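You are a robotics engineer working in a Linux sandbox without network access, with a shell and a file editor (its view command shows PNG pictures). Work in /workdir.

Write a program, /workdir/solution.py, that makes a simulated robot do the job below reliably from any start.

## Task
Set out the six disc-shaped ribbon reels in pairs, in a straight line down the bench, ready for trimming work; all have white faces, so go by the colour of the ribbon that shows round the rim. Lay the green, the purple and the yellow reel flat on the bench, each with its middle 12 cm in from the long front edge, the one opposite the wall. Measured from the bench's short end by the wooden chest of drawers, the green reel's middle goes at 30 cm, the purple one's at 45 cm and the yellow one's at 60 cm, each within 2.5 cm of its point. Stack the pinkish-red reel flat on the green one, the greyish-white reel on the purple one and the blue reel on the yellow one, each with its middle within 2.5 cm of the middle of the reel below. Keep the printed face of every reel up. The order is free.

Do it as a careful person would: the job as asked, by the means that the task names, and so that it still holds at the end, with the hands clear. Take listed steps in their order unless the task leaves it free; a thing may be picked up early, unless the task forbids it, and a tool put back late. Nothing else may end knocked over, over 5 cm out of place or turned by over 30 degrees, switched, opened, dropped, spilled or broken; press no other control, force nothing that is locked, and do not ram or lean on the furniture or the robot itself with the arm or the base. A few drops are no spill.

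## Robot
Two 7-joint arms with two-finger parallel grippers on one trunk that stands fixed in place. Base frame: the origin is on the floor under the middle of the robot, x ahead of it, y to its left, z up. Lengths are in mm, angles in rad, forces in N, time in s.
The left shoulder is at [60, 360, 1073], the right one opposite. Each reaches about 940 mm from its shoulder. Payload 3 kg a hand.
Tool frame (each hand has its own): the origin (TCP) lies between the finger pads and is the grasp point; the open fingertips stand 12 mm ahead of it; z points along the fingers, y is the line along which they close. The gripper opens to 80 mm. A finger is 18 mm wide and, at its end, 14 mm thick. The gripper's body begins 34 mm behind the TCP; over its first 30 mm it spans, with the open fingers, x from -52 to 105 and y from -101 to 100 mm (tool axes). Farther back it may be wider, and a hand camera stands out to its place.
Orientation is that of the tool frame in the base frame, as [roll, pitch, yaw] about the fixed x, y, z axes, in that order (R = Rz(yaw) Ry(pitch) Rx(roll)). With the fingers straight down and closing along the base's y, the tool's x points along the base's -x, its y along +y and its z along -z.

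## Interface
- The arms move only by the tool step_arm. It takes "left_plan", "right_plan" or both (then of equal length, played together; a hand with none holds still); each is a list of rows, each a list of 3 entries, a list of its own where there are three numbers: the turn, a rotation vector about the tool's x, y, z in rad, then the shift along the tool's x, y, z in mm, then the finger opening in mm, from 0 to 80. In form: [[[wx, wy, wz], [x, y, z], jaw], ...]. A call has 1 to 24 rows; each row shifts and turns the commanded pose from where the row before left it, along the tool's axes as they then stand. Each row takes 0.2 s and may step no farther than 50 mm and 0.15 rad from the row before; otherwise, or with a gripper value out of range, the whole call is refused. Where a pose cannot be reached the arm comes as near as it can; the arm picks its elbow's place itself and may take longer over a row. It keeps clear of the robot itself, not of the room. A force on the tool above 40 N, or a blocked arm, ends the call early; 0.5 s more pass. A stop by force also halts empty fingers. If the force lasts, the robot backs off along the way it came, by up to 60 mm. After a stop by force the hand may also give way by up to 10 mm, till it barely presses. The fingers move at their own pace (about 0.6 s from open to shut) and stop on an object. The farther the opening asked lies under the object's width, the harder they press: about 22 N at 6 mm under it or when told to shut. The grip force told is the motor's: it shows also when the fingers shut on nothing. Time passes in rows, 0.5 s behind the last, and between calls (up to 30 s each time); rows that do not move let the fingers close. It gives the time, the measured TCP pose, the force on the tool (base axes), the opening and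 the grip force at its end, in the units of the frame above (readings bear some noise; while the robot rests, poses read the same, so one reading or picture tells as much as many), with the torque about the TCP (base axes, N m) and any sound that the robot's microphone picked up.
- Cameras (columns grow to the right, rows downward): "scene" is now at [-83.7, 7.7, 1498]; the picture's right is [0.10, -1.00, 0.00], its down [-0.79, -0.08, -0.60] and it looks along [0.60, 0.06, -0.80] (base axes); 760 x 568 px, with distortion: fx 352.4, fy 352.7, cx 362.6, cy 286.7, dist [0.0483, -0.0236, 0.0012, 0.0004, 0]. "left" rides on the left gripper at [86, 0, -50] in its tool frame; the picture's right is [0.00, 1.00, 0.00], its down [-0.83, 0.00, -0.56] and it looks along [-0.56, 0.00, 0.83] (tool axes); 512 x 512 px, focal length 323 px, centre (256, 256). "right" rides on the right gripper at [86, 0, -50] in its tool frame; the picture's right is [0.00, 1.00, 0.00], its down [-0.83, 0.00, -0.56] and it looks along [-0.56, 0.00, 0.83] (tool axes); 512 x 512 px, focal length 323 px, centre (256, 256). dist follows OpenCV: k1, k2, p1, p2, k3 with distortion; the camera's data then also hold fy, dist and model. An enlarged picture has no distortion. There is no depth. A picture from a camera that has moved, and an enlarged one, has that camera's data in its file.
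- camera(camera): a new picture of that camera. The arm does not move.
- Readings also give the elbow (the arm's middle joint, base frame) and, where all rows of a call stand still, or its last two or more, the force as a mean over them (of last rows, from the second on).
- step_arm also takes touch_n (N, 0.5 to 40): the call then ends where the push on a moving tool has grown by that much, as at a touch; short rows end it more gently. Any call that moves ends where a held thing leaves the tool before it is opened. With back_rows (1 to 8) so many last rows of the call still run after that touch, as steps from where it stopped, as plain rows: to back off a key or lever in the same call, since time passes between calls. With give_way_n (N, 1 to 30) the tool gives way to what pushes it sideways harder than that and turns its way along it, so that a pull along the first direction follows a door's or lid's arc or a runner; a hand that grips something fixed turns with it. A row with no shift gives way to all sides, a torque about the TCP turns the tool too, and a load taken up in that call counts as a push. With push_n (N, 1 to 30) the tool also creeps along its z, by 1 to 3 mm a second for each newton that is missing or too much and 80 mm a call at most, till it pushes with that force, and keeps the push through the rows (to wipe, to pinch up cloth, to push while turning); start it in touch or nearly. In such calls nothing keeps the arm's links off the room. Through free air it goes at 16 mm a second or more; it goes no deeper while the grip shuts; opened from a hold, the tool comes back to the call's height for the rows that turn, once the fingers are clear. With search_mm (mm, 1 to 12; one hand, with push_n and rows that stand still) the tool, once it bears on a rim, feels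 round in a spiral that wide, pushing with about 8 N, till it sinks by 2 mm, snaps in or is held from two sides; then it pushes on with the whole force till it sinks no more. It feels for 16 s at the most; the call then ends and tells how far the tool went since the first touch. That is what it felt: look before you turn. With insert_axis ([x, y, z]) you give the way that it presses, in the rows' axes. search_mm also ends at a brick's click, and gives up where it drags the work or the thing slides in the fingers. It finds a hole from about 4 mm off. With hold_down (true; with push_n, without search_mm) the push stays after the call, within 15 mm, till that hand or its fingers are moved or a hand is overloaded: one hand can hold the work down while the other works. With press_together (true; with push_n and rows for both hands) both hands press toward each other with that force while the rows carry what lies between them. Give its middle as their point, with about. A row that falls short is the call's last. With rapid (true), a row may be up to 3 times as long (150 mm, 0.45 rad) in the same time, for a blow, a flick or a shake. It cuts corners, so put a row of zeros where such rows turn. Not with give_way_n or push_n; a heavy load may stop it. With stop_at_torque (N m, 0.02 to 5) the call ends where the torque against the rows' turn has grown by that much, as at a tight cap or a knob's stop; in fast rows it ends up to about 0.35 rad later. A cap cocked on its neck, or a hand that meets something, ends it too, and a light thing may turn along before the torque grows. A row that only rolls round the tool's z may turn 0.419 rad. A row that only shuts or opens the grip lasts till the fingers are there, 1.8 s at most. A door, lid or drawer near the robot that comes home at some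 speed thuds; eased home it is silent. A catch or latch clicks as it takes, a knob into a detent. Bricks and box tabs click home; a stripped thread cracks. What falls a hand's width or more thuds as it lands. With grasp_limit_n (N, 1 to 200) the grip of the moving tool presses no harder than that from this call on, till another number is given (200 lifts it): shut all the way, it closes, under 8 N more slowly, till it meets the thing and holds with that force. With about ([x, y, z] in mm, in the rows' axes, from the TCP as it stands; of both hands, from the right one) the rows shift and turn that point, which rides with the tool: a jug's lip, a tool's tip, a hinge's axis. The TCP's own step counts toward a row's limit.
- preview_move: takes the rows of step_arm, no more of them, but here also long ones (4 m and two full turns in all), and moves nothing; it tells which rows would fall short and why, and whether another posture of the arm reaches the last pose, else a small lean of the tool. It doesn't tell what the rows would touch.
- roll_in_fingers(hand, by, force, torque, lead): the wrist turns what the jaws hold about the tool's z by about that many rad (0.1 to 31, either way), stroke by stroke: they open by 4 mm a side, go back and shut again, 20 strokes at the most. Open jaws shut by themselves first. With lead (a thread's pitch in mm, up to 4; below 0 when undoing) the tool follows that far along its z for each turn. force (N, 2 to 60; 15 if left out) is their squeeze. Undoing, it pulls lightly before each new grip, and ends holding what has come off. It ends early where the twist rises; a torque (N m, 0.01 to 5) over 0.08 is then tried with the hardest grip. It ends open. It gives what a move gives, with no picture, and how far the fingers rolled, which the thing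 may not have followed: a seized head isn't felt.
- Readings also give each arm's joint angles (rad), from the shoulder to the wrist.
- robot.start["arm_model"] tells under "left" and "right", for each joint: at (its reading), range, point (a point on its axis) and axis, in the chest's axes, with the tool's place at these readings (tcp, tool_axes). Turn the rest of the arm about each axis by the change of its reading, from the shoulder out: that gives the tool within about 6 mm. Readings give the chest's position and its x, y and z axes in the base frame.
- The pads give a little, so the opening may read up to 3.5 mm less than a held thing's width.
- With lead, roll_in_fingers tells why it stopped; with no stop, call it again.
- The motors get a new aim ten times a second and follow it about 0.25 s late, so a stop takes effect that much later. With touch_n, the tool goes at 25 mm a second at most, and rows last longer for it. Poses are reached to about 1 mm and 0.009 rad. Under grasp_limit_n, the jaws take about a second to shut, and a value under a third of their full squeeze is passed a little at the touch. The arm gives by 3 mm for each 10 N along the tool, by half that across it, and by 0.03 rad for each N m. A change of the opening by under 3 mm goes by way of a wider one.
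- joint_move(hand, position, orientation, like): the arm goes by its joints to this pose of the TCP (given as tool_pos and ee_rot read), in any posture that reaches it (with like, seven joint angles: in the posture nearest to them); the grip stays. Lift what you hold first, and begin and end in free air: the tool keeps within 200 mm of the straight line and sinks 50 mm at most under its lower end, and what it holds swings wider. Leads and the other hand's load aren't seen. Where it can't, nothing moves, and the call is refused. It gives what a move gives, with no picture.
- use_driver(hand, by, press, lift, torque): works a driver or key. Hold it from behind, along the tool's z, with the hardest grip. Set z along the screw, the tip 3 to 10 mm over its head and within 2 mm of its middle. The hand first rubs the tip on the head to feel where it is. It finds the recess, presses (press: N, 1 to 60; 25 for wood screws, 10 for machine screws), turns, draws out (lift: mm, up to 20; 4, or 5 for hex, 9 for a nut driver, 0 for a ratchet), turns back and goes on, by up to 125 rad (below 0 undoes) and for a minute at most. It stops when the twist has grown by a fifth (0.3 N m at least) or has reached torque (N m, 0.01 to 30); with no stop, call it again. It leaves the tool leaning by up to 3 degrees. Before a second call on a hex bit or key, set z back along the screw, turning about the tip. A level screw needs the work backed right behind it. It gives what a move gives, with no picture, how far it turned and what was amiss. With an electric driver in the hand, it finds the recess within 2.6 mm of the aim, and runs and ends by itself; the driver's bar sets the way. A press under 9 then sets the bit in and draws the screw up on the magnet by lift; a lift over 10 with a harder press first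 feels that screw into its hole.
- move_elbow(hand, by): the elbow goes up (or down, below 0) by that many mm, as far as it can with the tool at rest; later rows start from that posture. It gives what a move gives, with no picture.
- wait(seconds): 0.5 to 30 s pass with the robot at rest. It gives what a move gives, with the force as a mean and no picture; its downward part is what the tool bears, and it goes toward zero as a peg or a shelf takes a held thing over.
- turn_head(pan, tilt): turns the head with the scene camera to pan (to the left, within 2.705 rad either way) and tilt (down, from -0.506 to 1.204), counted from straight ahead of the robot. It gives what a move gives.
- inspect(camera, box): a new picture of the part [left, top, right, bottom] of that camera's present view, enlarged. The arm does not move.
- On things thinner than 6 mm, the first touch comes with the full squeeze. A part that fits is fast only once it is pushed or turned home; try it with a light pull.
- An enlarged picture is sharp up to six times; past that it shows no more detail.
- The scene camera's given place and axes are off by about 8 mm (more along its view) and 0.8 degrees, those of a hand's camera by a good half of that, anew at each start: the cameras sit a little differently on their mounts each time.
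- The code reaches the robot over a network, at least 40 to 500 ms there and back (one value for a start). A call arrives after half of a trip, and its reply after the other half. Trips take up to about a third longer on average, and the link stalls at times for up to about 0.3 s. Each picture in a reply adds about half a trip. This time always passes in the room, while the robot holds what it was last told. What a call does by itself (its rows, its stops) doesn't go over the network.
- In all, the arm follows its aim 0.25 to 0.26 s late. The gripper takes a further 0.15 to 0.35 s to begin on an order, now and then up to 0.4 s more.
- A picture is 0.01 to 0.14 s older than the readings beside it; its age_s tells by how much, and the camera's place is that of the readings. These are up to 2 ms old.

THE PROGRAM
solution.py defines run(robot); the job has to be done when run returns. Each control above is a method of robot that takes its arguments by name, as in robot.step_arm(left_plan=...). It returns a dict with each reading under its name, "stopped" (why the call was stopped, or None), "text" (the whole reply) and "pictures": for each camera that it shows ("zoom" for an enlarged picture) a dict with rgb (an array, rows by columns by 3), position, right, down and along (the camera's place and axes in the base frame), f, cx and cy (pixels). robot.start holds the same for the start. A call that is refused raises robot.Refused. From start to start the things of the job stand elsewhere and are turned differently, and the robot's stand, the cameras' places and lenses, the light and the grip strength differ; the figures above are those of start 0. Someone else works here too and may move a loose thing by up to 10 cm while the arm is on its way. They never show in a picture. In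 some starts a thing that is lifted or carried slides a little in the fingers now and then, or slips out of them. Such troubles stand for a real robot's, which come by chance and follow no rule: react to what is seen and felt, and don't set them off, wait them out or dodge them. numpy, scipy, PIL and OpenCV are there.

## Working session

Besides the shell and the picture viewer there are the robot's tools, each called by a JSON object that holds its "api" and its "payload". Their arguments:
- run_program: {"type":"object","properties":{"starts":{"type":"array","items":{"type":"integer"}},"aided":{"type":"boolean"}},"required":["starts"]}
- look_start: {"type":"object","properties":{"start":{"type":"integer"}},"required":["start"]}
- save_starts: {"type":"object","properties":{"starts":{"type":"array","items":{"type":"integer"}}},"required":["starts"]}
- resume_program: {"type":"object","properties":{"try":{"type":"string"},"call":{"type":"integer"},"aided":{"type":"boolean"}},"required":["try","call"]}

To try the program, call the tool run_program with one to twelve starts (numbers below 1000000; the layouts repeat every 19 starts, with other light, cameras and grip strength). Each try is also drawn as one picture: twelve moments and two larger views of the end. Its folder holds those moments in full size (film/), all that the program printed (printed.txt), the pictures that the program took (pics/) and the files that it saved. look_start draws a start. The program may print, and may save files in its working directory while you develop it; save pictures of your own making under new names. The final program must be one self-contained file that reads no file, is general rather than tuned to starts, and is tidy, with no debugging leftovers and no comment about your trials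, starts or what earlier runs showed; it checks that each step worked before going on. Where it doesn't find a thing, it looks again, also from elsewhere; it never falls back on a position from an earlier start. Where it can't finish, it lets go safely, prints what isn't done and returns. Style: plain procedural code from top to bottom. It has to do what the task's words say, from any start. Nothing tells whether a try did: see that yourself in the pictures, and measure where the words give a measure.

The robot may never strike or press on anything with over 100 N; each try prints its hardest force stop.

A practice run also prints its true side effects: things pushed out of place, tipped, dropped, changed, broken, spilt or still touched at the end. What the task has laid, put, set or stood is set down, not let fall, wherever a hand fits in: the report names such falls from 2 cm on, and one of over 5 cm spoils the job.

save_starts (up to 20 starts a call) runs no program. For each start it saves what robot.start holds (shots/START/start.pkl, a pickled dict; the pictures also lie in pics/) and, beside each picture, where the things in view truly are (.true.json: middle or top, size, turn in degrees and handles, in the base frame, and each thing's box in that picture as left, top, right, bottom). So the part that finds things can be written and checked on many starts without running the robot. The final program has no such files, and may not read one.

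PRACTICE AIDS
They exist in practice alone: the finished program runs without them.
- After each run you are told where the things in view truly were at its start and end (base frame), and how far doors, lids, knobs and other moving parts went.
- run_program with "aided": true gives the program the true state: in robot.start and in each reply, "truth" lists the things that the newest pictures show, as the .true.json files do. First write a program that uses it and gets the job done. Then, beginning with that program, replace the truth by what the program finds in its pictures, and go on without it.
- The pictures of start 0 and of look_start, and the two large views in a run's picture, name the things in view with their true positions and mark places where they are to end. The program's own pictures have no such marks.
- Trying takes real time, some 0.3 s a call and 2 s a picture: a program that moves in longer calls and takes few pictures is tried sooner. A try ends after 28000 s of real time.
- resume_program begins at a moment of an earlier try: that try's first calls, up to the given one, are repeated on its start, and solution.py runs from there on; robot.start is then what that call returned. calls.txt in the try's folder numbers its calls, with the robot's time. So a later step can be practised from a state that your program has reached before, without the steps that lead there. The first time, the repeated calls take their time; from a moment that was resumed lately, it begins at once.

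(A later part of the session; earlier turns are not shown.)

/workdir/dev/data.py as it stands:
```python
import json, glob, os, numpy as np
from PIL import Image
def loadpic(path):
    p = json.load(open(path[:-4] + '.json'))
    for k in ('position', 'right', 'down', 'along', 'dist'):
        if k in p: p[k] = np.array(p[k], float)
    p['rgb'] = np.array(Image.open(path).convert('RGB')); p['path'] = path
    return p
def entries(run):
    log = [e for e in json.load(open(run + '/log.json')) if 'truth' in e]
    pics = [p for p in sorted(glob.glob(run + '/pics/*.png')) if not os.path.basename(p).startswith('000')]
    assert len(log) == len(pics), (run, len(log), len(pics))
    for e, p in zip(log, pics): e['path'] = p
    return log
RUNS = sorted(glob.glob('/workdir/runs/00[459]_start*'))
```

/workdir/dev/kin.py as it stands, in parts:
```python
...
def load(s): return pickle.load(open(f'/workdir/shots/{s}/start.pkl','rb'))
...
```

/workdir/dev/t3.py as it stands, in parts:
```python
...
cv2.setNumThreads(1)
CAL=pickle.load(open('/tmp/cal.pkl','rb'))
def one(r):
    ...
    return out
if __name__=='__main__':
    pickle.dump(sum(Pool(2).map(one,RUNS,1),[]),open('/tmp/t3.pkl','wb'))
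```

View /tmp/v.png

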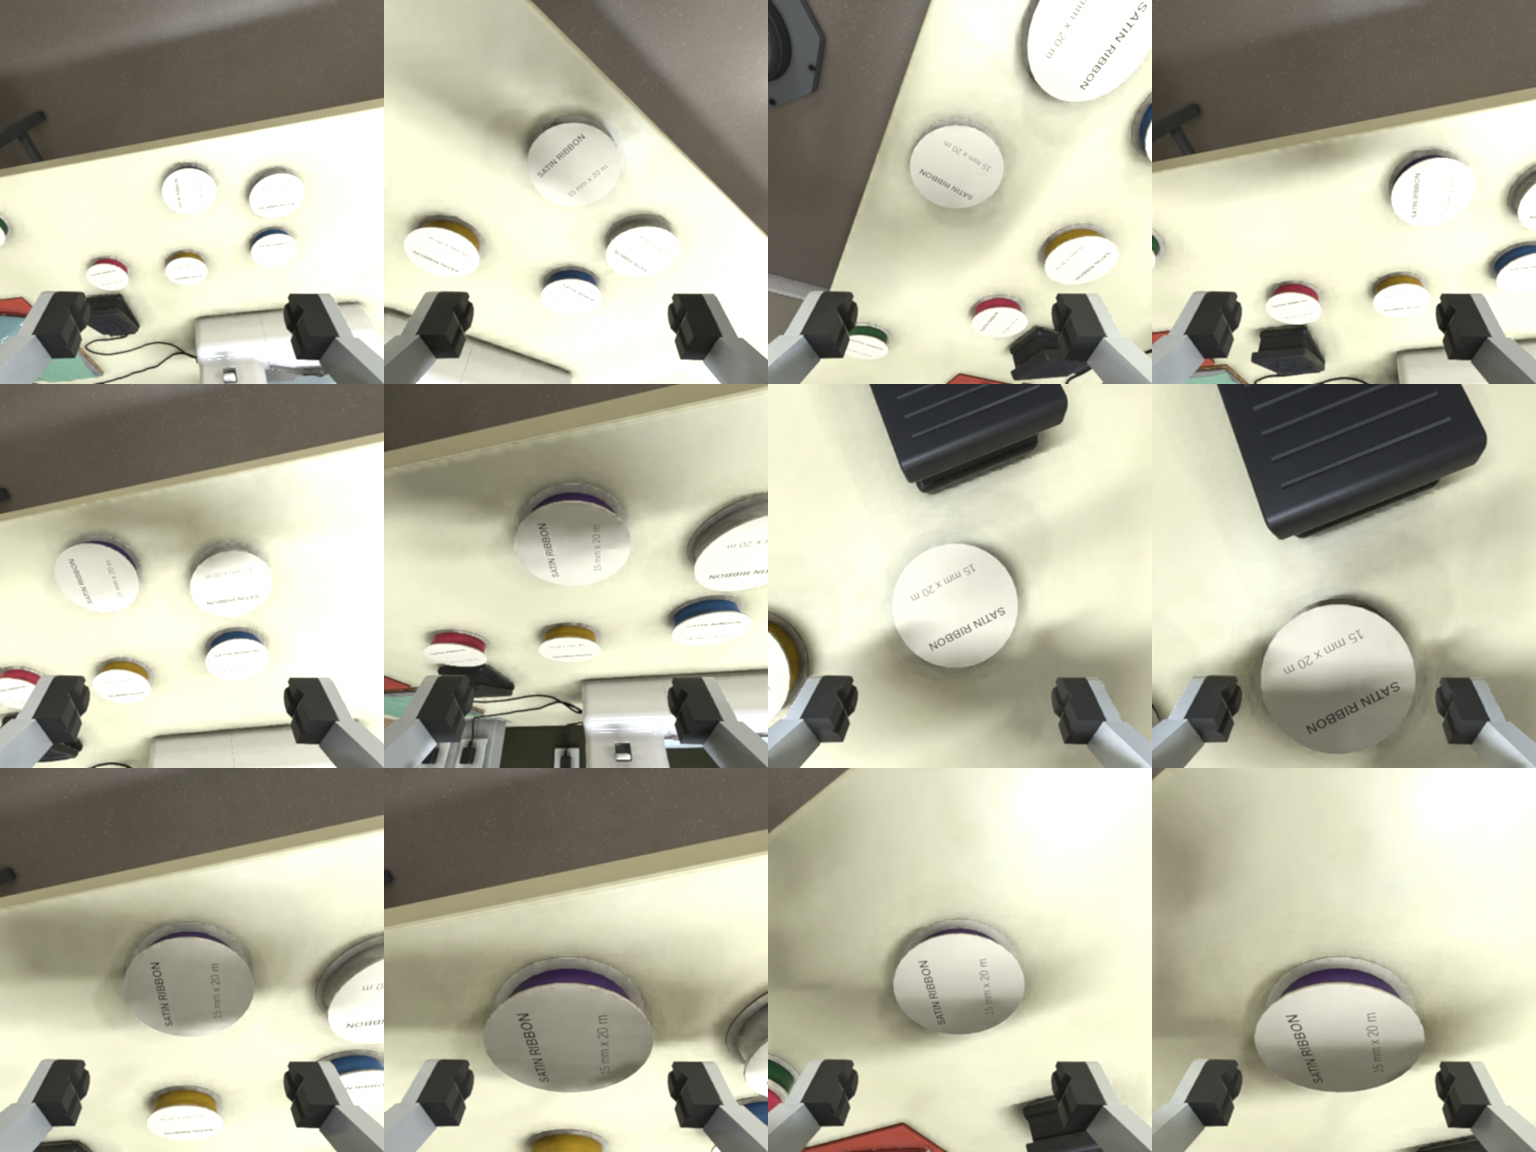

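```bash
cd /workdir/dev; python3 - <<'E'
import json
L=json.load(open('/workdir/runs/009_start47/log.json'))
last=None
for e in L:
    if e['tag']=='carry': print('carry',e['hand'],e['pitch'],e['slack'],'st',e['st'] and e['st'][:30],'wd',e['wd'],'st2',e['st2'],e['st3'],e['z'])
    elif e['tag'] in('moved','err'): print(e['tag'],{k:v for k,v in e.items() if k not in('tag','text')})
    elif e['tag']=='zoom':
        s=[[int(v) for v in t['centre']] for t in e['truth'] if 'tilt' in t]
        print('   ',round(e['t']),s)
E
```

```text
    6 [[661, -85, 789], [651, 237, 789], [810, 200, 789], [800, 62, 789], [680, 350, 789], [785, 346, 789]]
    6 [[661, -85, 789], [651, 237, 789], [810, 200, 789], [800, 62, 789], [680, 350, 789], [785, 346, 789]]
    56 [[661, -85, 789], [651, 237, 789], [810, 200, 789], [800, 62, 789], [680, 350, 789], [785, 346, 789]]
    56 [[661, -85, 789], [651, 237, 789], [810, 200, 789], [800, 62, 789], [680, 350, 789], [785, 346, 789]]
carry right 0 133 st None wd 70.0 st2 None True 796.5
    84 [[710, -200, 789], [651, 237, 789], [810, 200, 789], [800, 62, 789], [680, 350, 789], [785, 346, 789]]
    84 [[710, -200, 789], [651, 237, 789], [810, 200, 789], [800, 62, 789], [680, 350, 789], [785, 346, 789]]
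carry left -30 30 st None wd 71.0 st2 None True 814.4
    120 [[710, -200, 789], [651, 237, 789], [810, 200, 789], [711, -200, 808], [680, 350, 789], [785, 346, 789]]
    120 [[710, -200, 789], [651, 237, 789], [810, 200, 789], [711, -200, 808], [680, 350, 789], [785, 346, 789]]
carry left 0 35 st None wd 70.7 st2 stopped in row 14 (left hand): the held thing left the tool; the commanded pose is now the measured one False 828.0
    146 [[710, -200, 789], [698, 7, 789], [810, 200, 789], [711, -200, 808], [680, 350, 789], [785, 346, 789]]
    146 [[710, -200, 789], [698, 7, 789], [810, 200, 789], [711, -200, 808], [680, 350, 789], [785, 346, 789]]
carry left 0 35 st None wd 70.0 st2 None True 795.8
    173 [[710, -200, 789], [709, -51, 789], [810, 200, 789], [711, -200, 808], [680, 350, 789], [785, 346, 789]]
    173 [[710, -200, 789], [709, -51, 789], [810, 200, 789], [711, -200, 808], [680, 350, 789], [785, 346, 789]]
carry left 0 37 st None wd 71.2 st2 stopped in row 8 (left hand): the held thing left the tool; the commanded pose is now the measured one False 827.2
    197 [[710, -200, 789], [709, -51, 789], [810, 200, 789], [711, -200, 808], [682, 333, 789], [785, 346, 789]]
    197 [[710, -200, 789], [709, -51, 789], [810, 200, 789], [711, -200, 808], [682, 333, 789], [785, 346, 789]]
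carry left 0 37 st None wd 70.7 st2 stopped in row 8 (left hand): the held thing left the tool; the commanded pose is now the measured one False 828.6
    222 [[710, -200, 789], [709, -51, 789], [810, 200, 789], [711, -200, 808], [689, 277, 789], [785, 346, 789]]
    222 [[710, -200, 789], [709, -51, 789], [810, 200, 789], [711, -200, 808], [689, 277, 789], [785, 346, 789]]
carry left 0 37 st None wd 70.1 st2 stopped in row 13 (left hand): the held thing left the tool; the commanded pose is now the measured one False 826.2
err {'e': [0.838517853822168, 4.092096948744597, -0.6000000000000227], 'p': [632.3614821461779, 75.5079030512554, 960.0], 'hand': 'left'}
    247 [[710, -200, 789], [709, -51, 789], [810, 200, 789], [711, -200, 808], [698, 140, 789], [785, 346, 789]]
    247 [[710, -200, 789], [709, -51, 789], [810, 200, 789], [711, -200, 808], [698, 140, 789], [785, 346, 789]]
err {'e': [-0.5, 4.599999999999994, -1.2999999999999545], 'p': [810.0, 200.0, 856.0], 'hand': 'left'}
err {'e': [-0.20000000000004547, 4.199999999999989, 0.20000000000004547], 'p': [810.0, 200.0, 820.0], 'hand': 'left'}
err {'e': [-0.4399999999999409, 3.9399999999999977, -1.0600000000000591], 'p': [810.14, 197.06, 795.86], 'hand': 'left'}
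err {'e': [-0.5399999999999636, 3.9399999999999977, -0.9600000000000364], 'p': [810.14, 197.06, 795.86], 'hand': 'left'}
err {'e': [1.0, 4.0, -0.7000000000000455], 'p': [810.0, 200.0, 828.0], 'hand': 'left'}
err {'e': [0.2999999999999545, 4.099999999999994, 0.2999999999999545], 'p': [710.0, 100.0, 828.0], 'hand': 'left'}
carry left 0 37 st None wd 70.2 st2 None True 813.6
    272 [[710, -200, 789], [709, -51, 789], [717, 95, 803], [711, -200, 808], [699, 140, 789], [785, 346, 789]]
    272 [[710, -200, 789], [709, -51, 789], [717, 95, 803], [711, -200, 808], [699, 140, 789], [785, 346, 789]]
err {'e': [1.0, -2.3000000000000114, 4.7999999999999545], 'p': [699.0, 140.0, 820.0], 'hand': 'left'}
moved {'a': [699.0, 140.0, 789.0], 'b': [701.0, 145.0, 789.0]}
err {'e': [2.1000000000000227, -2.3000000000000114, 6.600000000000023], 'p': [701.0, 146.0, 820.0], 'hand': 'left'}
carry left 0 103 st stopped in row 1 (left hand):  wd 0.0 st2 None True 811.0
err {'e': [-0.8000000000000114, 1.7000000000000455, 3.6000000000000227], 'p': [380.0, 600.0, 1020.0], 'hand': 'left'}
    303 [[710, -200, 789], [709, -51, 789], [738, 109, 789], [711, -200, 808], [715, 186, 789], [785, 346, 789]]
    303 [[710, -200, 789], [709, -51, 789], [738, 109, 789], [711, -200, 808], [715, 186, 789], [785, 346, 789]]
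carry left 0 103 st None wd 70.1 st2 None True 814.8
    330 [[710, -200, 789], [709, -51, 789], [739, 108, 789], [711, -200, 808], [709, 101, 808], [785, 346, 789]]
    330 [[710, -200, 789], [709, -51, 789], [739, 108, 789], [711, -200, 808], [709, 101, 808], [785, 346, 789]]
carry left 0 78 st None wd 71.1 st2 None True 814.4
err {'e': [2.1999999999999886, 4.5, -1.5], 'p': [380.0, 600.0, 1020.0], 'hand': 'left'}
    357 [[710, -200, 789], [709, -51, 789], [739, 108, 789], [711, -200, 808], [686, 52, 789], [710, 99, 808]]
    357 [[710, -200, 789], [709, -51, 789], [739, 108, 789], [711, -200, 808], [686, 52, 789], [710, 99, 808]]
carry right 0 120 st None wd 70.9 st2 None True 813.0
moved {'d': 18.05547008526779, 'b': [709.0, -51.0, 789.0]}
carry left 0 37 st None wd 70.3 st2 None False 807.4
err {'e': [-1.5264334570766778, 3.022178379196255, -3.5], 'p': [600.1264334570767, -24.122178379196257, 960.0], 'hand': 'left'}
err {'e': [1.8999999999999773, 3.7999999999999545, -0.39999999999997726], 'p': [380.0, 600.0, 1020.0], 'hand': 'left'}
carry left 0 105 st None wd 71.2 st2 None True 826.2
    431 [[711, -200, 789], [665, -69, 789], [740, 108, 789], [727, -193, 808], [686, 52, 789], [726, 157, 802]]
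    431 [[711, -200, 789], [665, -69, 789], [740, 108, 789], [727, -193, 808], [686, 52, 789], [726, 157, 802]]
```

```bash
cd /workdir/dev; python3 - <<'E'
from data import *
for r in RUNS:
    L=json.load(open(r+'/log.json')); prev=None
    strip=None
    for i,e in enumerate(L):
        if 'truth' in e:
            cur=[np.array(t['centre']) for t in e['truth'] if 'tilt' in t]
            if e['tag']=='zoom': prev=cur; 
        if e['tag']=='moved':
            b=np.array(e['b']); 
            a=e.get('a')
            print(r[-8:],e.get('d') and round(e['d']),a,b, [p.astype(int).tolist() for p in prev if e.get('d') and abs(np.linalg.norm(p-b)-e['d'])<1.5])
        if e['tag']=='carry' and (e['wd']<65 or e['st']): print(r[-8:],'  bad grip',e['wd'],e['st'] and e['st'][:60],e['e2'])
E
```

```text
4_start1   bad grip 0.0 stopped in row 1 (left hand): the force on the tool changed  [0.2, 1.4, 14.6]
4_start2   bad grip 0.1 stopped in row 1 (right hand): the force on the tool changed [1.1, 0.5, 14.6]
_start16 99 None [840.  98. 789.] [[861, 1, 789]]
5_start5 77 None [ 709. -189.  789.] [[686, -116, 789]]
_start47 None [699.0, 140.0, 789.0] [701. 145. 789.] []
_start47   bad grip 0.0 stopped in row 1 (left hand): the force on the tool changed  [1.9, -1.6, 30.9]
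_start47 18 None [709. -51. 789.] []
_start50 None [632.0, -279.0, 789.0] [ 632. -346.  789.] []
_start59 52 None [710. -58. 789.] [[665, -84, 789]]
```

```bash
cd /workdir/dev; cat > part1.py <<'E'
"""Sets out six ribbon reels in three stacked pairs along the front of the bench.

Lengths are in mm, angles in rad, places in the base frame. A reel is described by its upper
face: a dict with the face's centre and normal and the picture in which it was found.
"""
from types import SimpleNamespace

import cv2
import numpy as np
from scipy.ndimage import distance_transform_edt, map_coordinates
from scipy.optimize import least_squares, linear_sum_assignment
from scipy.spatial.transform import Rotation

# The job: lower reel, upper reel and distance from the bench's short end.
PAIRS = (("green", "red", 300), ("purple", "grey", 450), ("yellow", "blue", 600))
FROM_FRONT = 120
TOLERANCE = 12
MOST_MOVES = 30

RADIUS, RIBBON_RADIUS, THICK, FLANGE = 36.0, 31.0, 18.5, 0.8
# Log colour of each ribbon against the white face: redness, blueness and brightness.
RIBBONS = {"green": (-0.44, -0.15, -1.4), "red": (0.93, -0.24, -0.9), "purple": (0.27, 0.31, -1.4),
           "grey": (0.0, -0.07, -0.45), "yellow": (0.21, -1.07, -1.0), "blue": (-0.33, 0.49, -1.2)}
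COLOUR_AXES = np.array([[1, -1, 0], [-0.5, -0.5, 1], [1 / 3, 1 / 3, 1 / 3]])
EDGE_TONES = np.array([[0.33, 0.33, 0.33], [-0.6, -0.6, 1.2], [0.5, -0.5, 0.0]], np.float32)
RIM_POINTS = 72
UP = np.array([0.0, 0.0, 1.0])


# ---------------------------------------------------------------- pictures

def unit(vectors):
    return vectors / np.linalg.norm(vectors, axis=-1, keepdims=True)


def apart(first, second):
    """Distance on the level."""
    return np.linalg.norm((first - second)[..., :2], axis=-1)


def make_view(picture, fix):
    """A smoothed picture together with its camera, corrected for the mounting error."""
    axes = np.array([picture["right"], picture["down"], picture["along"]], float)
    rgb = cv2.GaussianBlur(np.asarray(picture["rgb"], np.float32), (0, 0), 0.8)
    return corrected({"given": (np.array(picture["position"], float), axes), "f": picture["f"],
                      "middle": np.array([picture["cx"], picture["cy"]]) - 0.5,
                      "rgb": rgb, "bright": np.percentile(rgb, 90, axis=(0, 1))}, fix)


def corrected(view, fix):
    """fix: the camera's shift and turn in its own axes, and how far bright things bloom (px)."""
    position, axes = view["given"]
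    return dict(view, position=position + fix[:3] @ axes, bloom=fix[6],
                axes=Rotation.from_rotvec(fix[3:6]).as_matrix().T @ axes)


def project(view, points):
    local = (points - view["position"]) @ view["axes"].T
    return view["middle"] + view["f"] * local[..., :2] / np.maximum(local[..., 2:], 1.0)


def on_plane(view, pixels, point, normal=UP):
    rays = (pixels - view["middle"]) / view["f"] @ view["axes"][:2] + view["axes"][2]
    return view["position"] + rays * ((point - view["position"]) @ normal / (rays @ normal))[..., None]


def along_sight(view, points, point, normal=UP):
    """Where the camera's lines of sight through the points meet a plane."""
    return on_plane(view, project(view, points), point, normal)


def in_picture(view, pixels):
    return np.all((pixels >= 3) & (pixels <= np.array(view["rgb"].shape[1::-1]) - 4), axis=-1)


def sample(view, pixels):
    rows = np.clip(pixels, -9, 9999).astype(np.float32).reshape(-1, pixels.shape[-2], 2)
    rgb = cv2.remap(view["rgb"], rows, None, cv2.INTER_LINEAR, borderMode=cv2.BORDER_REPLICATE)
    return rgb.reshape(pixels.shape[:-1] + (3,))


def colour_against(rgb, white):
    return np.log((rgb + 10) / (white + 10)) @ COLOUR_AXES.T


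def plane_axes(normal):
    first = unit(np.cross([0.0, 1.0, 0.0], normal))
    return np.array([first, np.cross(normal, first)])


def spokes(normal, count=RIM_POINTS):
    angles = np.arange(count) * 2 * np.pi / count
    return np.c_[np.cos(angles), np.sin(angles)] @ plane_axes(normal)


# ---------------------------------------------------------------- finding reels

def ring_peaks(view, middle, normal, half, depth):
    """Places within half of middle and within depth of its plane where edges form a reel-sized ring."""
    grid = middle + np.stack(np.mgrid[-half[0]:half[0], -half[1]:half[1]], -1) @ plane_axes(normal)
    pixels = project(view, grid)
    tone = cv2.GaussianBlur(np.log(sample(view, pixels) + 10) @ EDGE_TONES.T, (0, 0), 0.7)
    down, across = np.gradient(tone, axis=(0, 1))
    slope = down + 1j * across
    field = (slope ** 2).sum(-1) * in_picture(view, pixels) / ((np.abs(slope) ** 2).sum(-1) + 0.015 ** 2)
    size = [cv2.getOptimalDFTSize(n + 50) for n in field.shape]
    spectrum = np.fft.fft2(field, size)
    offset = np.add.outer(np.fft.fftfreq(size[0], 1 / size[0]), 1j * np.fft.fftfreq(size[1], 1 / size[1]))
    distance, turn = np.abs(offset), np.exp(-2j * np.angle(offset))
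    spread = min(RADIUS * depth / abs((view["position"] - middle) @ normal), 9.0)
    radii = np.linspace(RADIUS - spread, RADIUS + spread, int(2 * spread / 1.2) + 2)
    scores = []
    for radius in radii:
        ring = np.exp(-np.minimum((distance - radius) ** 2 / 1.5, 50))
        scores.append(np.fft.ifft2(spectrum * np.fft.fft2(turn * ring / ring.sum())).real)
    scores = np.array(scores)[:, :field.shape[0], :field.shape[1]]
    best = scores.max(0)
    peaks = np.argwhere((best > 0.25) & (best >= cv2.dilate(best, np.ones((7, 7)))))
    return [view["position"] + (grid[i, j] - view["position"]) * RADIUS / radii[scores[:, i, j].argmax()]
            for i, j in sorted(peaks, key=lambda peak: -best[tuple(peak)])[:40]]


def hidden(view, points, reels):
    """Which of the points these reels hide from the camera."""
    covered = np.zeros(points.shape[:-1], bool)
    for reel in reels:
        for depth, radius in ((0, RADIUS), (THICK / 2, RIBBON_RADIUS), (THICK - 2, RIBBON_RADIUS)):
            centre = reel["centre"] - depth * reel["normal"]
            within = np.linalg.norm(along_sight(view, points, centre, reel["normal"]) - centre, axis=-1) < radius + 1.5
            covered |= within & ((points - centre) @ reel["normal"] < 0)
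    return covered


def outline(view, centre, normal, outward):
    """The face's outline in the picture; on the near side the flange's edge belongs to it."""
    near = outward @ (view["position"] - centre) > RADIUS
    return project(view, centre + RADIUS * outward - FLANGE * near[:, None] * normal)


def rim_pixels(view, centre, normal, reach, covers):
    """Edge points within reach (px) of the expected outline, with their outward directions."""
    rim = outline(view, centre, normal, spokes(normal))
    points = centre + RADIUS * spokes(normal)
    ring = project(view, points)
    along = unit(np.roll(ring, -1, 0) - np.roll(ring, 1, 0))
    across = along[:, ::-1] * [-1, 1]
    steps = np.arange(-reach - 1, reach + 1.01, 0.25)
    lines = rim[:, None] + steps[:, None] * across[:, None]
    rgb = np.mean([sample(view, lines + k * along[:, None]) for k in (-1, 0, 1)], axis=0)
    tone = rgb / (rgb.mean(1, keepdims=True) + 10) @ EDGE_TONES.T
    slope = np.linalg.norm(tone[:, 4:] - tone[:, :-4], axis=2)
    before, here, after, steps = slope[:, :-2], slope[:, 1:-1], slope[:, 2:], steps[3:-3]
    peak = (here >= before) & (here > after) & (here > 0.012)
    rank = peak * np.minimum(here, 0.06) * np.exp(-(steps / reach) ** 2)
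    between = 0.125 * (before - after) / np.minimum(before - 2 * here + after, -1e-6)
    offset = (steps + between)[np.arange(len(rim)), rank.argmax(1)]
    good = (rank.max(1) > 0) & in_picture(view, rim) & ~hidden(view, points, covers)
    return (rim + offset[:, None] * across)[good], across[good]


def rim_errors(view, rim, centre, normal):
    pixels, across = rim
    outward = unit(on_plane(view, pixels, centre, normal) - centre)
    return ((pixels - outline(view, centre, normal, outward)) * across).sum(1) - view["bloom"]


def whiteness(view, centre, normal, covers):
    """The share of the face, as far as it shows, that is white."""
    points = np.concatenate([centre + radius * spokes(normal) for radius in (16, 24, 29, 33.5)])
    colour = colour_against(sample(view, project(view, points)), view["bright"])[~hidden(view, points, covers)]
    white = (np.linalg.norm(colour[:, :2], axis=1) < 0.3) & (colour[:, 2] > -1.3)
    return white.sum() / max(len(white), 10)


def fit_face(view, centre, normal, freedom, covers=()):
    """Fits a face to the edges in x and y (freedom 2), height too (3) or tilt too (5); None if there is none."""
    pose = np.r_[centre, normal[:2] / normal[2]]

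    def unpack(free):
        whole = np.r_[free, pose[freedom:]]
        return whole[:3], unit(np.r_[whole[3:], 1.0])

    if whiteness(view, centre, normal, covers) < 0.7:
        return None
    free = pose[:freedom]
    grain = max(0.7, 0.4 * view["f"] / np.linalg.norm(centre - view["position"]))
    for reach in (5, 3.5, 2.5) + (2.5,) * (freedom == 5):
        rim = rim_pixels(view, *unpack(free), reach * grain, covers)
        if len(rim[0]) < RIM_POINTS / 4:
            return None
        free = least_squares(lambda free: rim_errors(view, rim, *unpack(free)), free, loss="cauchy",
                             f_scale=0.25 * reach * grain, x_scale="jac", max_nfev=8).x
    centre, normal = unpack(free)
    close = np.abs(rim_errors(view, rim, centre, normal)) < grain
    around = project(view, centre + (RADIUS + 2) * spokes(normal))
    glare = (sample(view, around).min(1) > 245) & in_picture(view, around)
    blind = glare | hidden(view, centre + RADIUS * spokes(normal), covers)
    if close.sum() < max(0.72 * (~blind).sum(), RIM_POINTS / 4) or whiteness(view, centre, normal, covers) < 0.85:
        return None
    return {"centre": centre, "normal": normal, "view": view, "rim": (rim[0][close], rim[1][close]),
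            "support": close.sum() / RIM_POINTS}


def faces_in(view, middle, half, depth, normals=(UP,)):
    """The faces in a picture near a place, the best supported first."""
    found = []
    for normal in normals:
        for centre in ring_peaks(view, middle, normal, half, depth):
            face = fit_face(view, centre, normal, 3 if normal[2] == 1 else 5)
            if face and abs(face["centre"][2] - middle[2]) < depth + 15 and face["normal"][2] > 0.85:
                found.append(face)
    return distinct(found)


def distinct(faces):
    """Of faces that cover each other in the picture, keeps the best supported."""
    kept = []
    for face in sorted(faces, key=lambda face: -face["support"]):
        if all(apart(along_sight(face["view"], face["centre"], other["centre"]), other["centre"]) > 55 for other in kept):
            kept.append(face)
    return kept


def adjust_camera(faces, owners, places, freedom):
    """Finds a camera's mounting error and the places of the faces, all on one level, that it saw."""
    priors = np.r_[8, 8, 14, 0.016, 0.016, 0.016, 0.4, np.full(1 + 2 * len(places), freedom)]

    def moved(x):
        return places + np.c_[x[8:].reshape(-1, 2), np.full(len(places), x[7])]

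    def errors(x):
        return [rim_errors(corrected(face["view"], x[:7]), face["rim"], moved(x)[owner], UP)
                for face, owner in zip(faces, owners)]

    x = np.zeros(len(priors))
    for loss in ("soft_l1", "cauchy"):
        x = least_squares(lambda x: np.concatenate([0.4 * e for e in errors(x)] + [x / priors]), x,
                          loss=loss, f_scale=0.6, x_scale=priors, max_nfev=25).x
    return x[:7], moved(x), np.array([np.median(np.abs(e)) for e in errors(x)])


def ribbon_colour(face, others):
    """The colour of the ribbon under a face, or None where too little of it shows."""
    view, centre, normal = face["view"], face["centre"], face["normal"]
    outward = spokes(normal)
    outward = outward[outward @ unit(np.cross(normal, np.cross(view["position"] - centre, normal))) > 0.5]
    points = np.concatenate([centre + RIBBON_RADIUS * outward - depth * normal for depth in (9, 11, 13)])
    pixels = project(view, points)
    seen = in_picture(view, pixels) & ~hidden(view, points, others)
    seen &= np.linalg.norm(on_plane(view, pixels, centre, normal) - centre, axis=1) > RADIUS + 2.5
    if seen.sum() < 10:
        return None
    white = np.median(sample(view, project(view, face.get("white", centre) + 20 * spokes(normal))), axis=0)
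    return colour_against(np.median(sample(view, pixels[seen]), axis=0), white)
E
cat > t4.py <<'E'
from data import *; from part1 import *
import time, sys, pickle
from multiprocessing import Pool
cv2.setNumThreads(1)
def one(r):
    txt=''; res={}
    L=entries(r); allp=[]
    for hand in ('left','right'):
        faces=[];owners=[];places=[];T=[];cnt=[]
        t0=time.time()
        for e in L:
            if e['tag']!='cal_'+hand: continue
            v=make_view(loadpic(e['path']),np.zeros(7))
            T+=[np.array(t['centre'])+9*UP for t in e['truth'] if 'tilt' in t]
            mid=on_plane(v,np.array([256.,256]),np.array([0,0,798.]))
            F=faces_in(v,mid,(230,230),25); cnt.append(len(F))
            for f in F:
                if f['support']<0.8: continue
                c=on_plane(v,project(v,f['centre']),798*UP)
                d=[np.linalg.norm(c-p) for p in places]
                if not d or min(d)>35: places.append(c); owners.append(len(places)-1)
                else: owners.append(int(np.argmin(d)))
                faces.append(f)
        t1=time.time()
        fix,pl,err=adjust_camera(faces,owners,np.array(places),50)
        txt+=f"{r[-8:]} {hand} {cnt} err {err.max():.2f} z {pl[0,2]:.1f} t {t1-t0:.0f} "+' '.join(f"{owners.count(i)}:{np.linalg.norm((p-min(T,key=lambda t:np.linalg.norm(t-p)))[:2]):.1f}" for i,p in enumerate(pl))+'\n'
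        res[hand]=fix; allp+=[p for i,p in enumerate(pl) if owners.count(i)>=2]
    allp=np.array(allp); allp[:,2]=allp[:,2].mean()
    faces=[]
    for e in [e for e in L if e['tag']=='zoom'][2:4]:
        v=make_view(loadpic(e['path']),np.zeros(7))
        faces+=faces_in(v,on_plane(v,np.array([380.,284]),800*UP),(280,380),40)
    F=[];O=[]
    for f in faces:
        d=np.linalg.norm(allp-on_plane(f['view'],project(f['view'],f['centre']),allp[0]),axis=1)
        if d.min()<50: F.append(f);O.append(d.argmin())
    fix,pl,err=adjust_camera(F,O,allp,0.7)
    txt+=f"   scene {len(faces)} {len(F)} sup {[round(f['support'],2) for f in faces]} bloom {fix[6]:.2f} err {err.max():.2f}".replace('np.float64','')
    res['scene']=fix; res['top']=allp[0,2]
    print(txt,flush=True); return r,res
if __name__=='__main__':
    pickle.dump(dict(Pool(2).map(one,RUNS,1)),open('/tmp/cal.pkl','wb'))
E
OMP_NUM_THREADS=1 timeout 570 python3 t4.py
```

```text
4_start1 left [5, 4, 3, 3, 4, 4] err 0.30 z 798.8 t 5 6:1.0 3:1.1 6:1.1 4:1.3 4:1.3
4_start1 right [1, 1, 1, 1, 1, 1] err 0.16 z 798.1 t 3 6:1.1
   scene 6 6 sup [(1.0), (1.0), (1.0), (1.0), (1.0), (1.0)] bloom -0.24 err 0.11
4_start2 left [4, 4, 2, 2, 3, 3] err 0.21 z 798.0 t 4 3:0.6 6:0.8 5:0.6 4:0.6
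4_start2 right [2, 2, 2, 2, 2, 2] err 0.20 z 799.0 t 4 6:1.0 6:1.1
   scene 7 6 sup [(1.0), (0.88), (1.0), (0.72), (0.61), (0.61), (0.6)] bloom -0.14 err 0.16
4_start7 left [4, 2, 4, 4, 2, 3] err 0.24 z 799.1 t 4 3:1.3 6:1.1 4:1.2 6:1.1
4_start7 right [2, 2, 1, 1, 2, 2] err 0.24 z 798.0 t 3 6:1.6 4:1.6
   scene 7 7 sup [(1.0), (1.0), (1.0), (1.0), (1.0), (1.0), (1.0)] bloom -0.31 err 0.13
_start12 left [4, 4, 2, 2, 4, 3] err 0.25 z 798.7 t 5 6:1.1 3:1.2 6:1.4 4:1.3
_start12 right [2, 2, 1, 1, 2, 2] err 0.20 z 797.9 t 4 6:1.2 4:0.9
   scene 6 6 sup [(1.0), (1.0), (1.0), (1.0), (1.0), (1.0)] bloom -0.26 err 0.10
_start16 left [4, 2, 3, 3, 1, 2] err 0.19 z 798.1 t 5 6:0.8 2:0.9 5:0.6 2:0.8
_start16 right [1, 2, 1, 1, 1, 1] err 0.20 z 798.5 t 3 6:1.3 1:2.2
   scene 6 5 sup [(1.0), (1.0), (1.0), (1.0), (1.0), (1.0)] bloom -0.27 err 0.12
5_start3 left [4, 4, 4, 2, 3, 5] err 0.26 z 798.1 t 4 4:1.1 6:1.1 5:1.4 4:1.0 1:1.7
5_start3 right [1, 1, 1, 1, 1, 1] err 0.17 z 797.9 t 4 6:1.6
   scene 6 5 sup [(1.0), (1.0), (1.0), (1.0), (1.0), (1.0)] bloom -0.19 err 0.14
5_start8 left [4, 4, 3, 3, 4, 3] err 0.31 z 797.7 t 3 3:0.7 6:0.8 6:0.8 4:1.0 2:1.2
5_start8 right [1, 1, 1, 1, 1, 1] err 0.27 z 798.6 t 3 6:1.0
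   scene 6 6 sup [(1.0), (1.0), (1.0), (1.0), (1.0), (0.99)] bloom -0.26 err 0.13
5_start5 left [4, 2, 4, 4, 2, 3] err 0.28 z 798.3 t 4 6:0.5 3:0.6 4:0.3 6:0.3
5_start5 right [2, 2, 1, 1, 2, 2] err 0.33 z 797.8 t 4 6:0.9 4:0.3
   scene 6 6 sup [(1.0), (1.0), (1.0), (1.0), (1.0), (1.0)] bloom -0.34 err 0.13
_start31 left [4, 4, 2, 2, 4, 3] err 0.29 z 797.9 t 4 3:0.9 6:0.7 6:0.7 4:0.7
_start31 right [2, 2, 1, 1, 2, 2] err 0.17 z 798.6 t 3 6:1.1 4:0.8
   scene 6 6 sup [(1.0), (1.0), (1.0), (1.0), (1.0), (1.0)] bloom -0.27 err 0.12
5_start9 left [4, 4, 3, 3, 4, 3] err 0.22 z 797.7 t 4 3:0.8 6:0.8 4:0.7 5:0.6 2:0.7
5_start9 right [2, 2, 1, 1, 3, 2] err 0.29 z 798.4 t 4 6:0.9 3:1.0 2:1.4
   scene 7 7 sup [(1.0), (1.0), (1.0), (1.0), (1.0), (1.0), (0.74)] bloom -0.32 err 0.16
_start44 left [4, 2, 4, 4, 2, 3] err 0.32 z 798.3 t 4 3:0.5 4:0.9 6:0.6 6:0.6
_start44 right [1, 1, 1, 1, 1, 1] err 0.27 z 797.7 t 3 6:0.9
   scene 6 5 sup [(1.0), (1.0), (1.0), (1.0), (1.0), (1.0)] bloom -0.27 err 0.12
_start47 left [5, 4, 3, 3, 4, 3] err 0.35 z 797.9 t 4 3:1.4 3:1.1 6:1.4 6:1.3 4:1.2
_start47 right [2, 1, 1, 1, 3, 2] err 0.22 z 798.1 t 3 6:1.4 3:1.4 1:2.0
   scene 7 7 sup [(1.0), (1.0), (1.0), (1.0), (1.0), (1.0), (0.85)] bloom -0.22 err 0.13
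_start50 left [4, 4, 2, 2, 4, 3] err 0.44 z 799.4 t 4 3:0.7 6:0.6 6:0.3 4:0.6
_start50 right [2, 2, 1, 1, 2, 2] err 0.26 z 798.4 t 4 6:1.2 4:1.3
   scene 6 6 sup [(0.53), (0.44), (0.47), (0.46), (0.42), (0.42)] bloom -0.17 err 0.42
_start59 left [4, 4, 2, 2, 4, 3] err 0.24 z 797.8 t 4 3:0.6 6:0.6 6:0.6 4:0.6
_start59 right [2, 2, 2, 2, 2, 2] err 0.19 z 798.3 t 4 6:1.1 6:1.3
   scene 7 7 sup [(1.0), (1.0), (1.0), (1.0), (1.0), (1.0), (0.9)] bloom -0.21 err 0.11
```

```bash
cd /workdir/dev; cat > t5.py <<'E'
from data import *; from part1 import *
import time, sys, pickle
from multiprocessing import Pool
cv2.setNumThreads(1)
CAL=pickle.load(open('/tmp/cal.pkl','rb'))
def one(r):
    out=[];cal=CAL[r]; top=cal['top']
    for e in entries(r):
        if e['tag']!='zoom': continue
        v=make_view(loadpic(e['path']),cal['scene'])
        T=[(np.array(t['centre'])+9*UP,t['tilt']) for t in e['truth'] if 'tilt' in t]
        F=faces_in(v,on_plane(v,np.array([380.,284]),(top+9)*UP),(280,380),20)
        for f in F:
            t=min(T,key=lambda t:np.linalg.norm(t[0]-f['centre']))
            out.append(dict(run=r,path=e['path'],c=f['centre'],t=t[0],tilt=t[1],sup=f['support'],top=top,snap=along_sight(v,f['centre'],t[0]*UP-798*UP+top*UP),tone=ribbon_colour(f,[o for o in F if o is not f])))
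        vis=[t for t in T if in_picture(v,project(v,t[0]+36*spokes(UP))).all() and not any(0<np.linalg.norm((t[0]-o[0])[:2])<72 and o[0][2]>t[0][2] for o in T)]
        for t in vis:
            if not any(np.linalg.norm(t[0]-f['centre'])<15 for f in F) and t[1]==0: print('MISS',e['path'][14:],t)
    return out
if __name__=='__main__':
    O=sum(Pool(2).map(one,RUNS,1),[]); pickle.dump(O,open('/tmp/t5.pkl','wb'))
    np.set_printoptions(precision=1,suppress=True)
    for r in RUNS:
        o=[x for x in O if x['run']==r]; g=[x for x in o if np.linalg.norm(x['c']-x['t'])<12 and x['tilt']==0]
        dz=np.array([x['c'][2]-x['t'][2]+798-x['top'] for x in g]); ds=np.array([(x['snap']-x['t'])[:2] for x in g])
        print(r[-8:],len(g),'dz',dz.min().round(1),dz.max().round(1),'snap xy',np.abs(ds).max(0),[(x['path'][-12:-9],(x['c']-x['t']).round(0).tolist(),x['tilt'],round(float(x['sup']),2)) for x in o if not any(x is y for y in g)])
E
OMP_NUM_THREADS=1 timeout 570 python3 t5.py
```

```text
MISS 005_start8/pics/125_zoom.png (array([709., -50., 798.]), 0)
MISS 005_start8/pics/126_zoom.png (array([709., -50., 798.]), 0)
MISS 005_start8/pics/143_zoom.png (array([709., -50., 798.]), 0)
MISS 005_start8/pics/144_zoom.png (array([709., -50., 798.]), 0)
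MISS 005_start8/pics/159_zoom.png (array([709., -50., 798.]), 0)
MISS 005_start8/pics/160_zoom.png (array([709., -50., 798.]), 0)
MISS 005_start8/pics/177_zoom.png (array([709., -50., 798.]), 0)
MISS 005_start8/pics/178_zoom.png (array([709., -50., 798.]), 0)
MISS 004_start2/pics/065_zoom.png (array([810., 380., 798.]), 0)
MISS 004_start2/pics/120_zoom.png (array([810., 380., 798.]), 0)
MISS 004_start2/pics/155_zoom.png (array([810., 380., 798.]), 0)
MISS 004_start2/pics/172_zoom.png (array([711., 151., 817.]), 0)
MISS 004_start7/pics/087_zoom.png (array([ 760., -250.,  798.]), 0)
MISS 004_start7/pics/108_zoom.png (array([ 760., -250.,  798.]), 0)
MISS 004_start7/pics/127_zoom.png (array([ 760., -250.,  798.]), 0)
MISS 004_start7/pics/147_zoom.png (array([ 760., -250.,  798.]), 0)
MISS 004_start7/pics/166_zoom.png (array([ 760., -250.,  798.]), 0)
MISS 004_start7/pics/185_zoom.png (array([ 760., -250.,  798.]), 0)
MISS 009_start50/pics/007_zoom.png (array([774., 269., 798.]), 0)
MISS 009_start50/pics/043_zoom.png (array([ 743., -109.,  798.]), 0)
MISS 009_start50/pics/044_zoom.png (array([774., 269., 798.]), 0)
MISS 009_start50/pics/072_zoom.png (array([774., 269., 798.]), 0)
MISS 009_start50/pics/092_zoom.png (array([774., 269., 798.]), 0)
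MISS 009_start50/pics/111_zoom.png (array([ 661., -100.,  798.]), 0)
MISS 009_start50/pics/131_zoom.png (array([774., 269., 798.]), 0)
MISS 009_start50/pics/150_zoom.png (array([774., 269., 798.]), 0)
MISS 009_start50/pics/168_zoom.png (array([660.,  49., 817.]), 0)
MISS 009_start50/pics/216_zoom.png (array([ 686., -255.,  817.]), 0)
4_start1 59 dz -4.5 0.4 snap xy [0.8 1.5] []
4_start2 42 dz -3.8 3.5 snap xy [1.2 2. ] [('045', [-5.0, -1.0, -14.0], 0, 0.64), ('065', [-2.0, 0.0, -17.0], 0, 0.62), ('084', [-8.0, -2.0, -12.0], 0, 0.6), ('102', [-12.0, -4.0, -8.0], 0, 0.65), ('120', [-4.0, -1.0, -15.0], 0, 0.61), ('138', [-10.0, -3.0, -10.0], 0, 0.6), ('155', [-4.0, -1.0, -15.0], 0, 0.61)]
4_start7 47 dz -3.6 0.5 snap xy [1.4 2.5] []
_start12 41 dz -2.9 0.9 snap xy [1.5 0.9] []
_start16 41 dz -4.0 1.2 snap xy [2.1 0.7] []
5_start3 47 dz -2.3 1.1 snap xy [1.4 1.6] []
5_start5 47 dz -2.8 3.1 snap xy [0.9 1.1] []
5_start8 52 dz -4.1 2.7 snap xy [1.3 1.7] []
5_start9 54 dz -3.7 3.1 snap xy [1.6 1.3] []
_start31 42 dz -2.8 1.3 snap xy [1.4 1.2] []
_start44 46 dz -2.6 4.7 snap xy [1.2 0.4] []
_start47 80 dz -3.8 3.2 snap xy [2.3 1.2] []
_start50 20 dz -5.8 7.7 snap xy [15.5  6. ] [('006', [-9.0, 3.0, 9.0], 0, 0.53), ('006', [-8.0, 3.0, 12.0], 0, 0.43), ('007', [13.0, 8.0, 0.0], 0, 0.43), ('043', [-9.0, 3.0, 13.0], 0, 0.43), ('044', [-12.0, -2.0, 5.0], 0, 0.46), ('044', [13.0, 8.0, 0.0], 0, 0.43), ('044', [11.0, 6.0, -0.0], 0, 0.42), ('071', [-7.0, 3.0, 11.0], 0, 0.44), ('072', [-13.0, -1.0, 4.0], 0, 0.5), ('072', [18.0, 6.0, -15.0], 0, 0.42), ('072', [11.0, 6.0, -1.0], 0, 0.42), ('092', [19.0, 7.0, -17.0], 0, 0.42), ('111', [5.0, -7.0, -21.0], 0, 0.44), ('112', [-12.0, -2.0, 5.0], 0, 0.43), ('112', [12.0, 6.0, -1.0], 0, 0.43), ('112', [10.0, 7.0, 3.0], 0, 0.42), ('131', [17.0, 6.0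, -14.0], 0, 0.44), ('150', [20.0, 7.0, -17.0], 0, 0.42), ('168', [29.0, 5.0, -17.0], 0, 0.4), ('216', [-9.0, 4.0, 9.0], 0, 0.72), ('217', [-32.0, 4.0, 30.0], 17, 0.4)]
_start59 43 dz -3.4 1.0 snap xy [0.7 1.7] []
```

```bash
cd /workdir/dev; cat > v2.py <<'E'
from data import *; from part1 import *
import pickle,sys
CAL=pickle.load(open('/tmp/cal.pkl','rb'))
tiles=[]
for r,n in (('009_start50','044'),('009_start50','072'),('004_start2','065')):
    r='/workdir/runs/'+r; e=[e for e in entries(r) if e['path'].endswith(n+'_zoom.png')][0]
    pic=loadpic(e['path']); v=make_view(pic,CAL[r]['scene'])
    T=[np.array(t['centre'])+9*UP for t in e['truth'] if 'tilt' in t]
    F=faces_in(v,on_plane(v,np.array([380.,284]),807*UP),(280,380),20)
    im=cv2.resize(pic['rgb'],None,fx=3,fy=3,interpolation=cv2.INTER_CUBIC)
    for f in F:
        for p in f['rim'][0]: cv2.circle(im,tuple(int(x) for x in (p+.5)*3),1,(0,0,255),-1)
    for t in T:
        for p in project(v,t+36*spokes(UP,36)): cv2.circle(im,tuple(int(x) for x in (p+.5)*3),1,(255,0,0),-1)
        u=((project(v,t)+.5)*3).astype(int)
        if 150<u[0]<im.shape[1]-150: tiles.append(im[u[1]-110:u[1]+150,u[0]-150:u[0]+150])
tiles+=[np.zeros_like(tiles[0])]*(15-len(tiles))
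Image.fromarray(np.vstack([np.hstack(tiles[i:i+5]) for i in (0,5,10)])).save('/tmp/v.png')
E
OMP_NUM_THREADS=1 python3 v2.py
```

```text
(no output)
```

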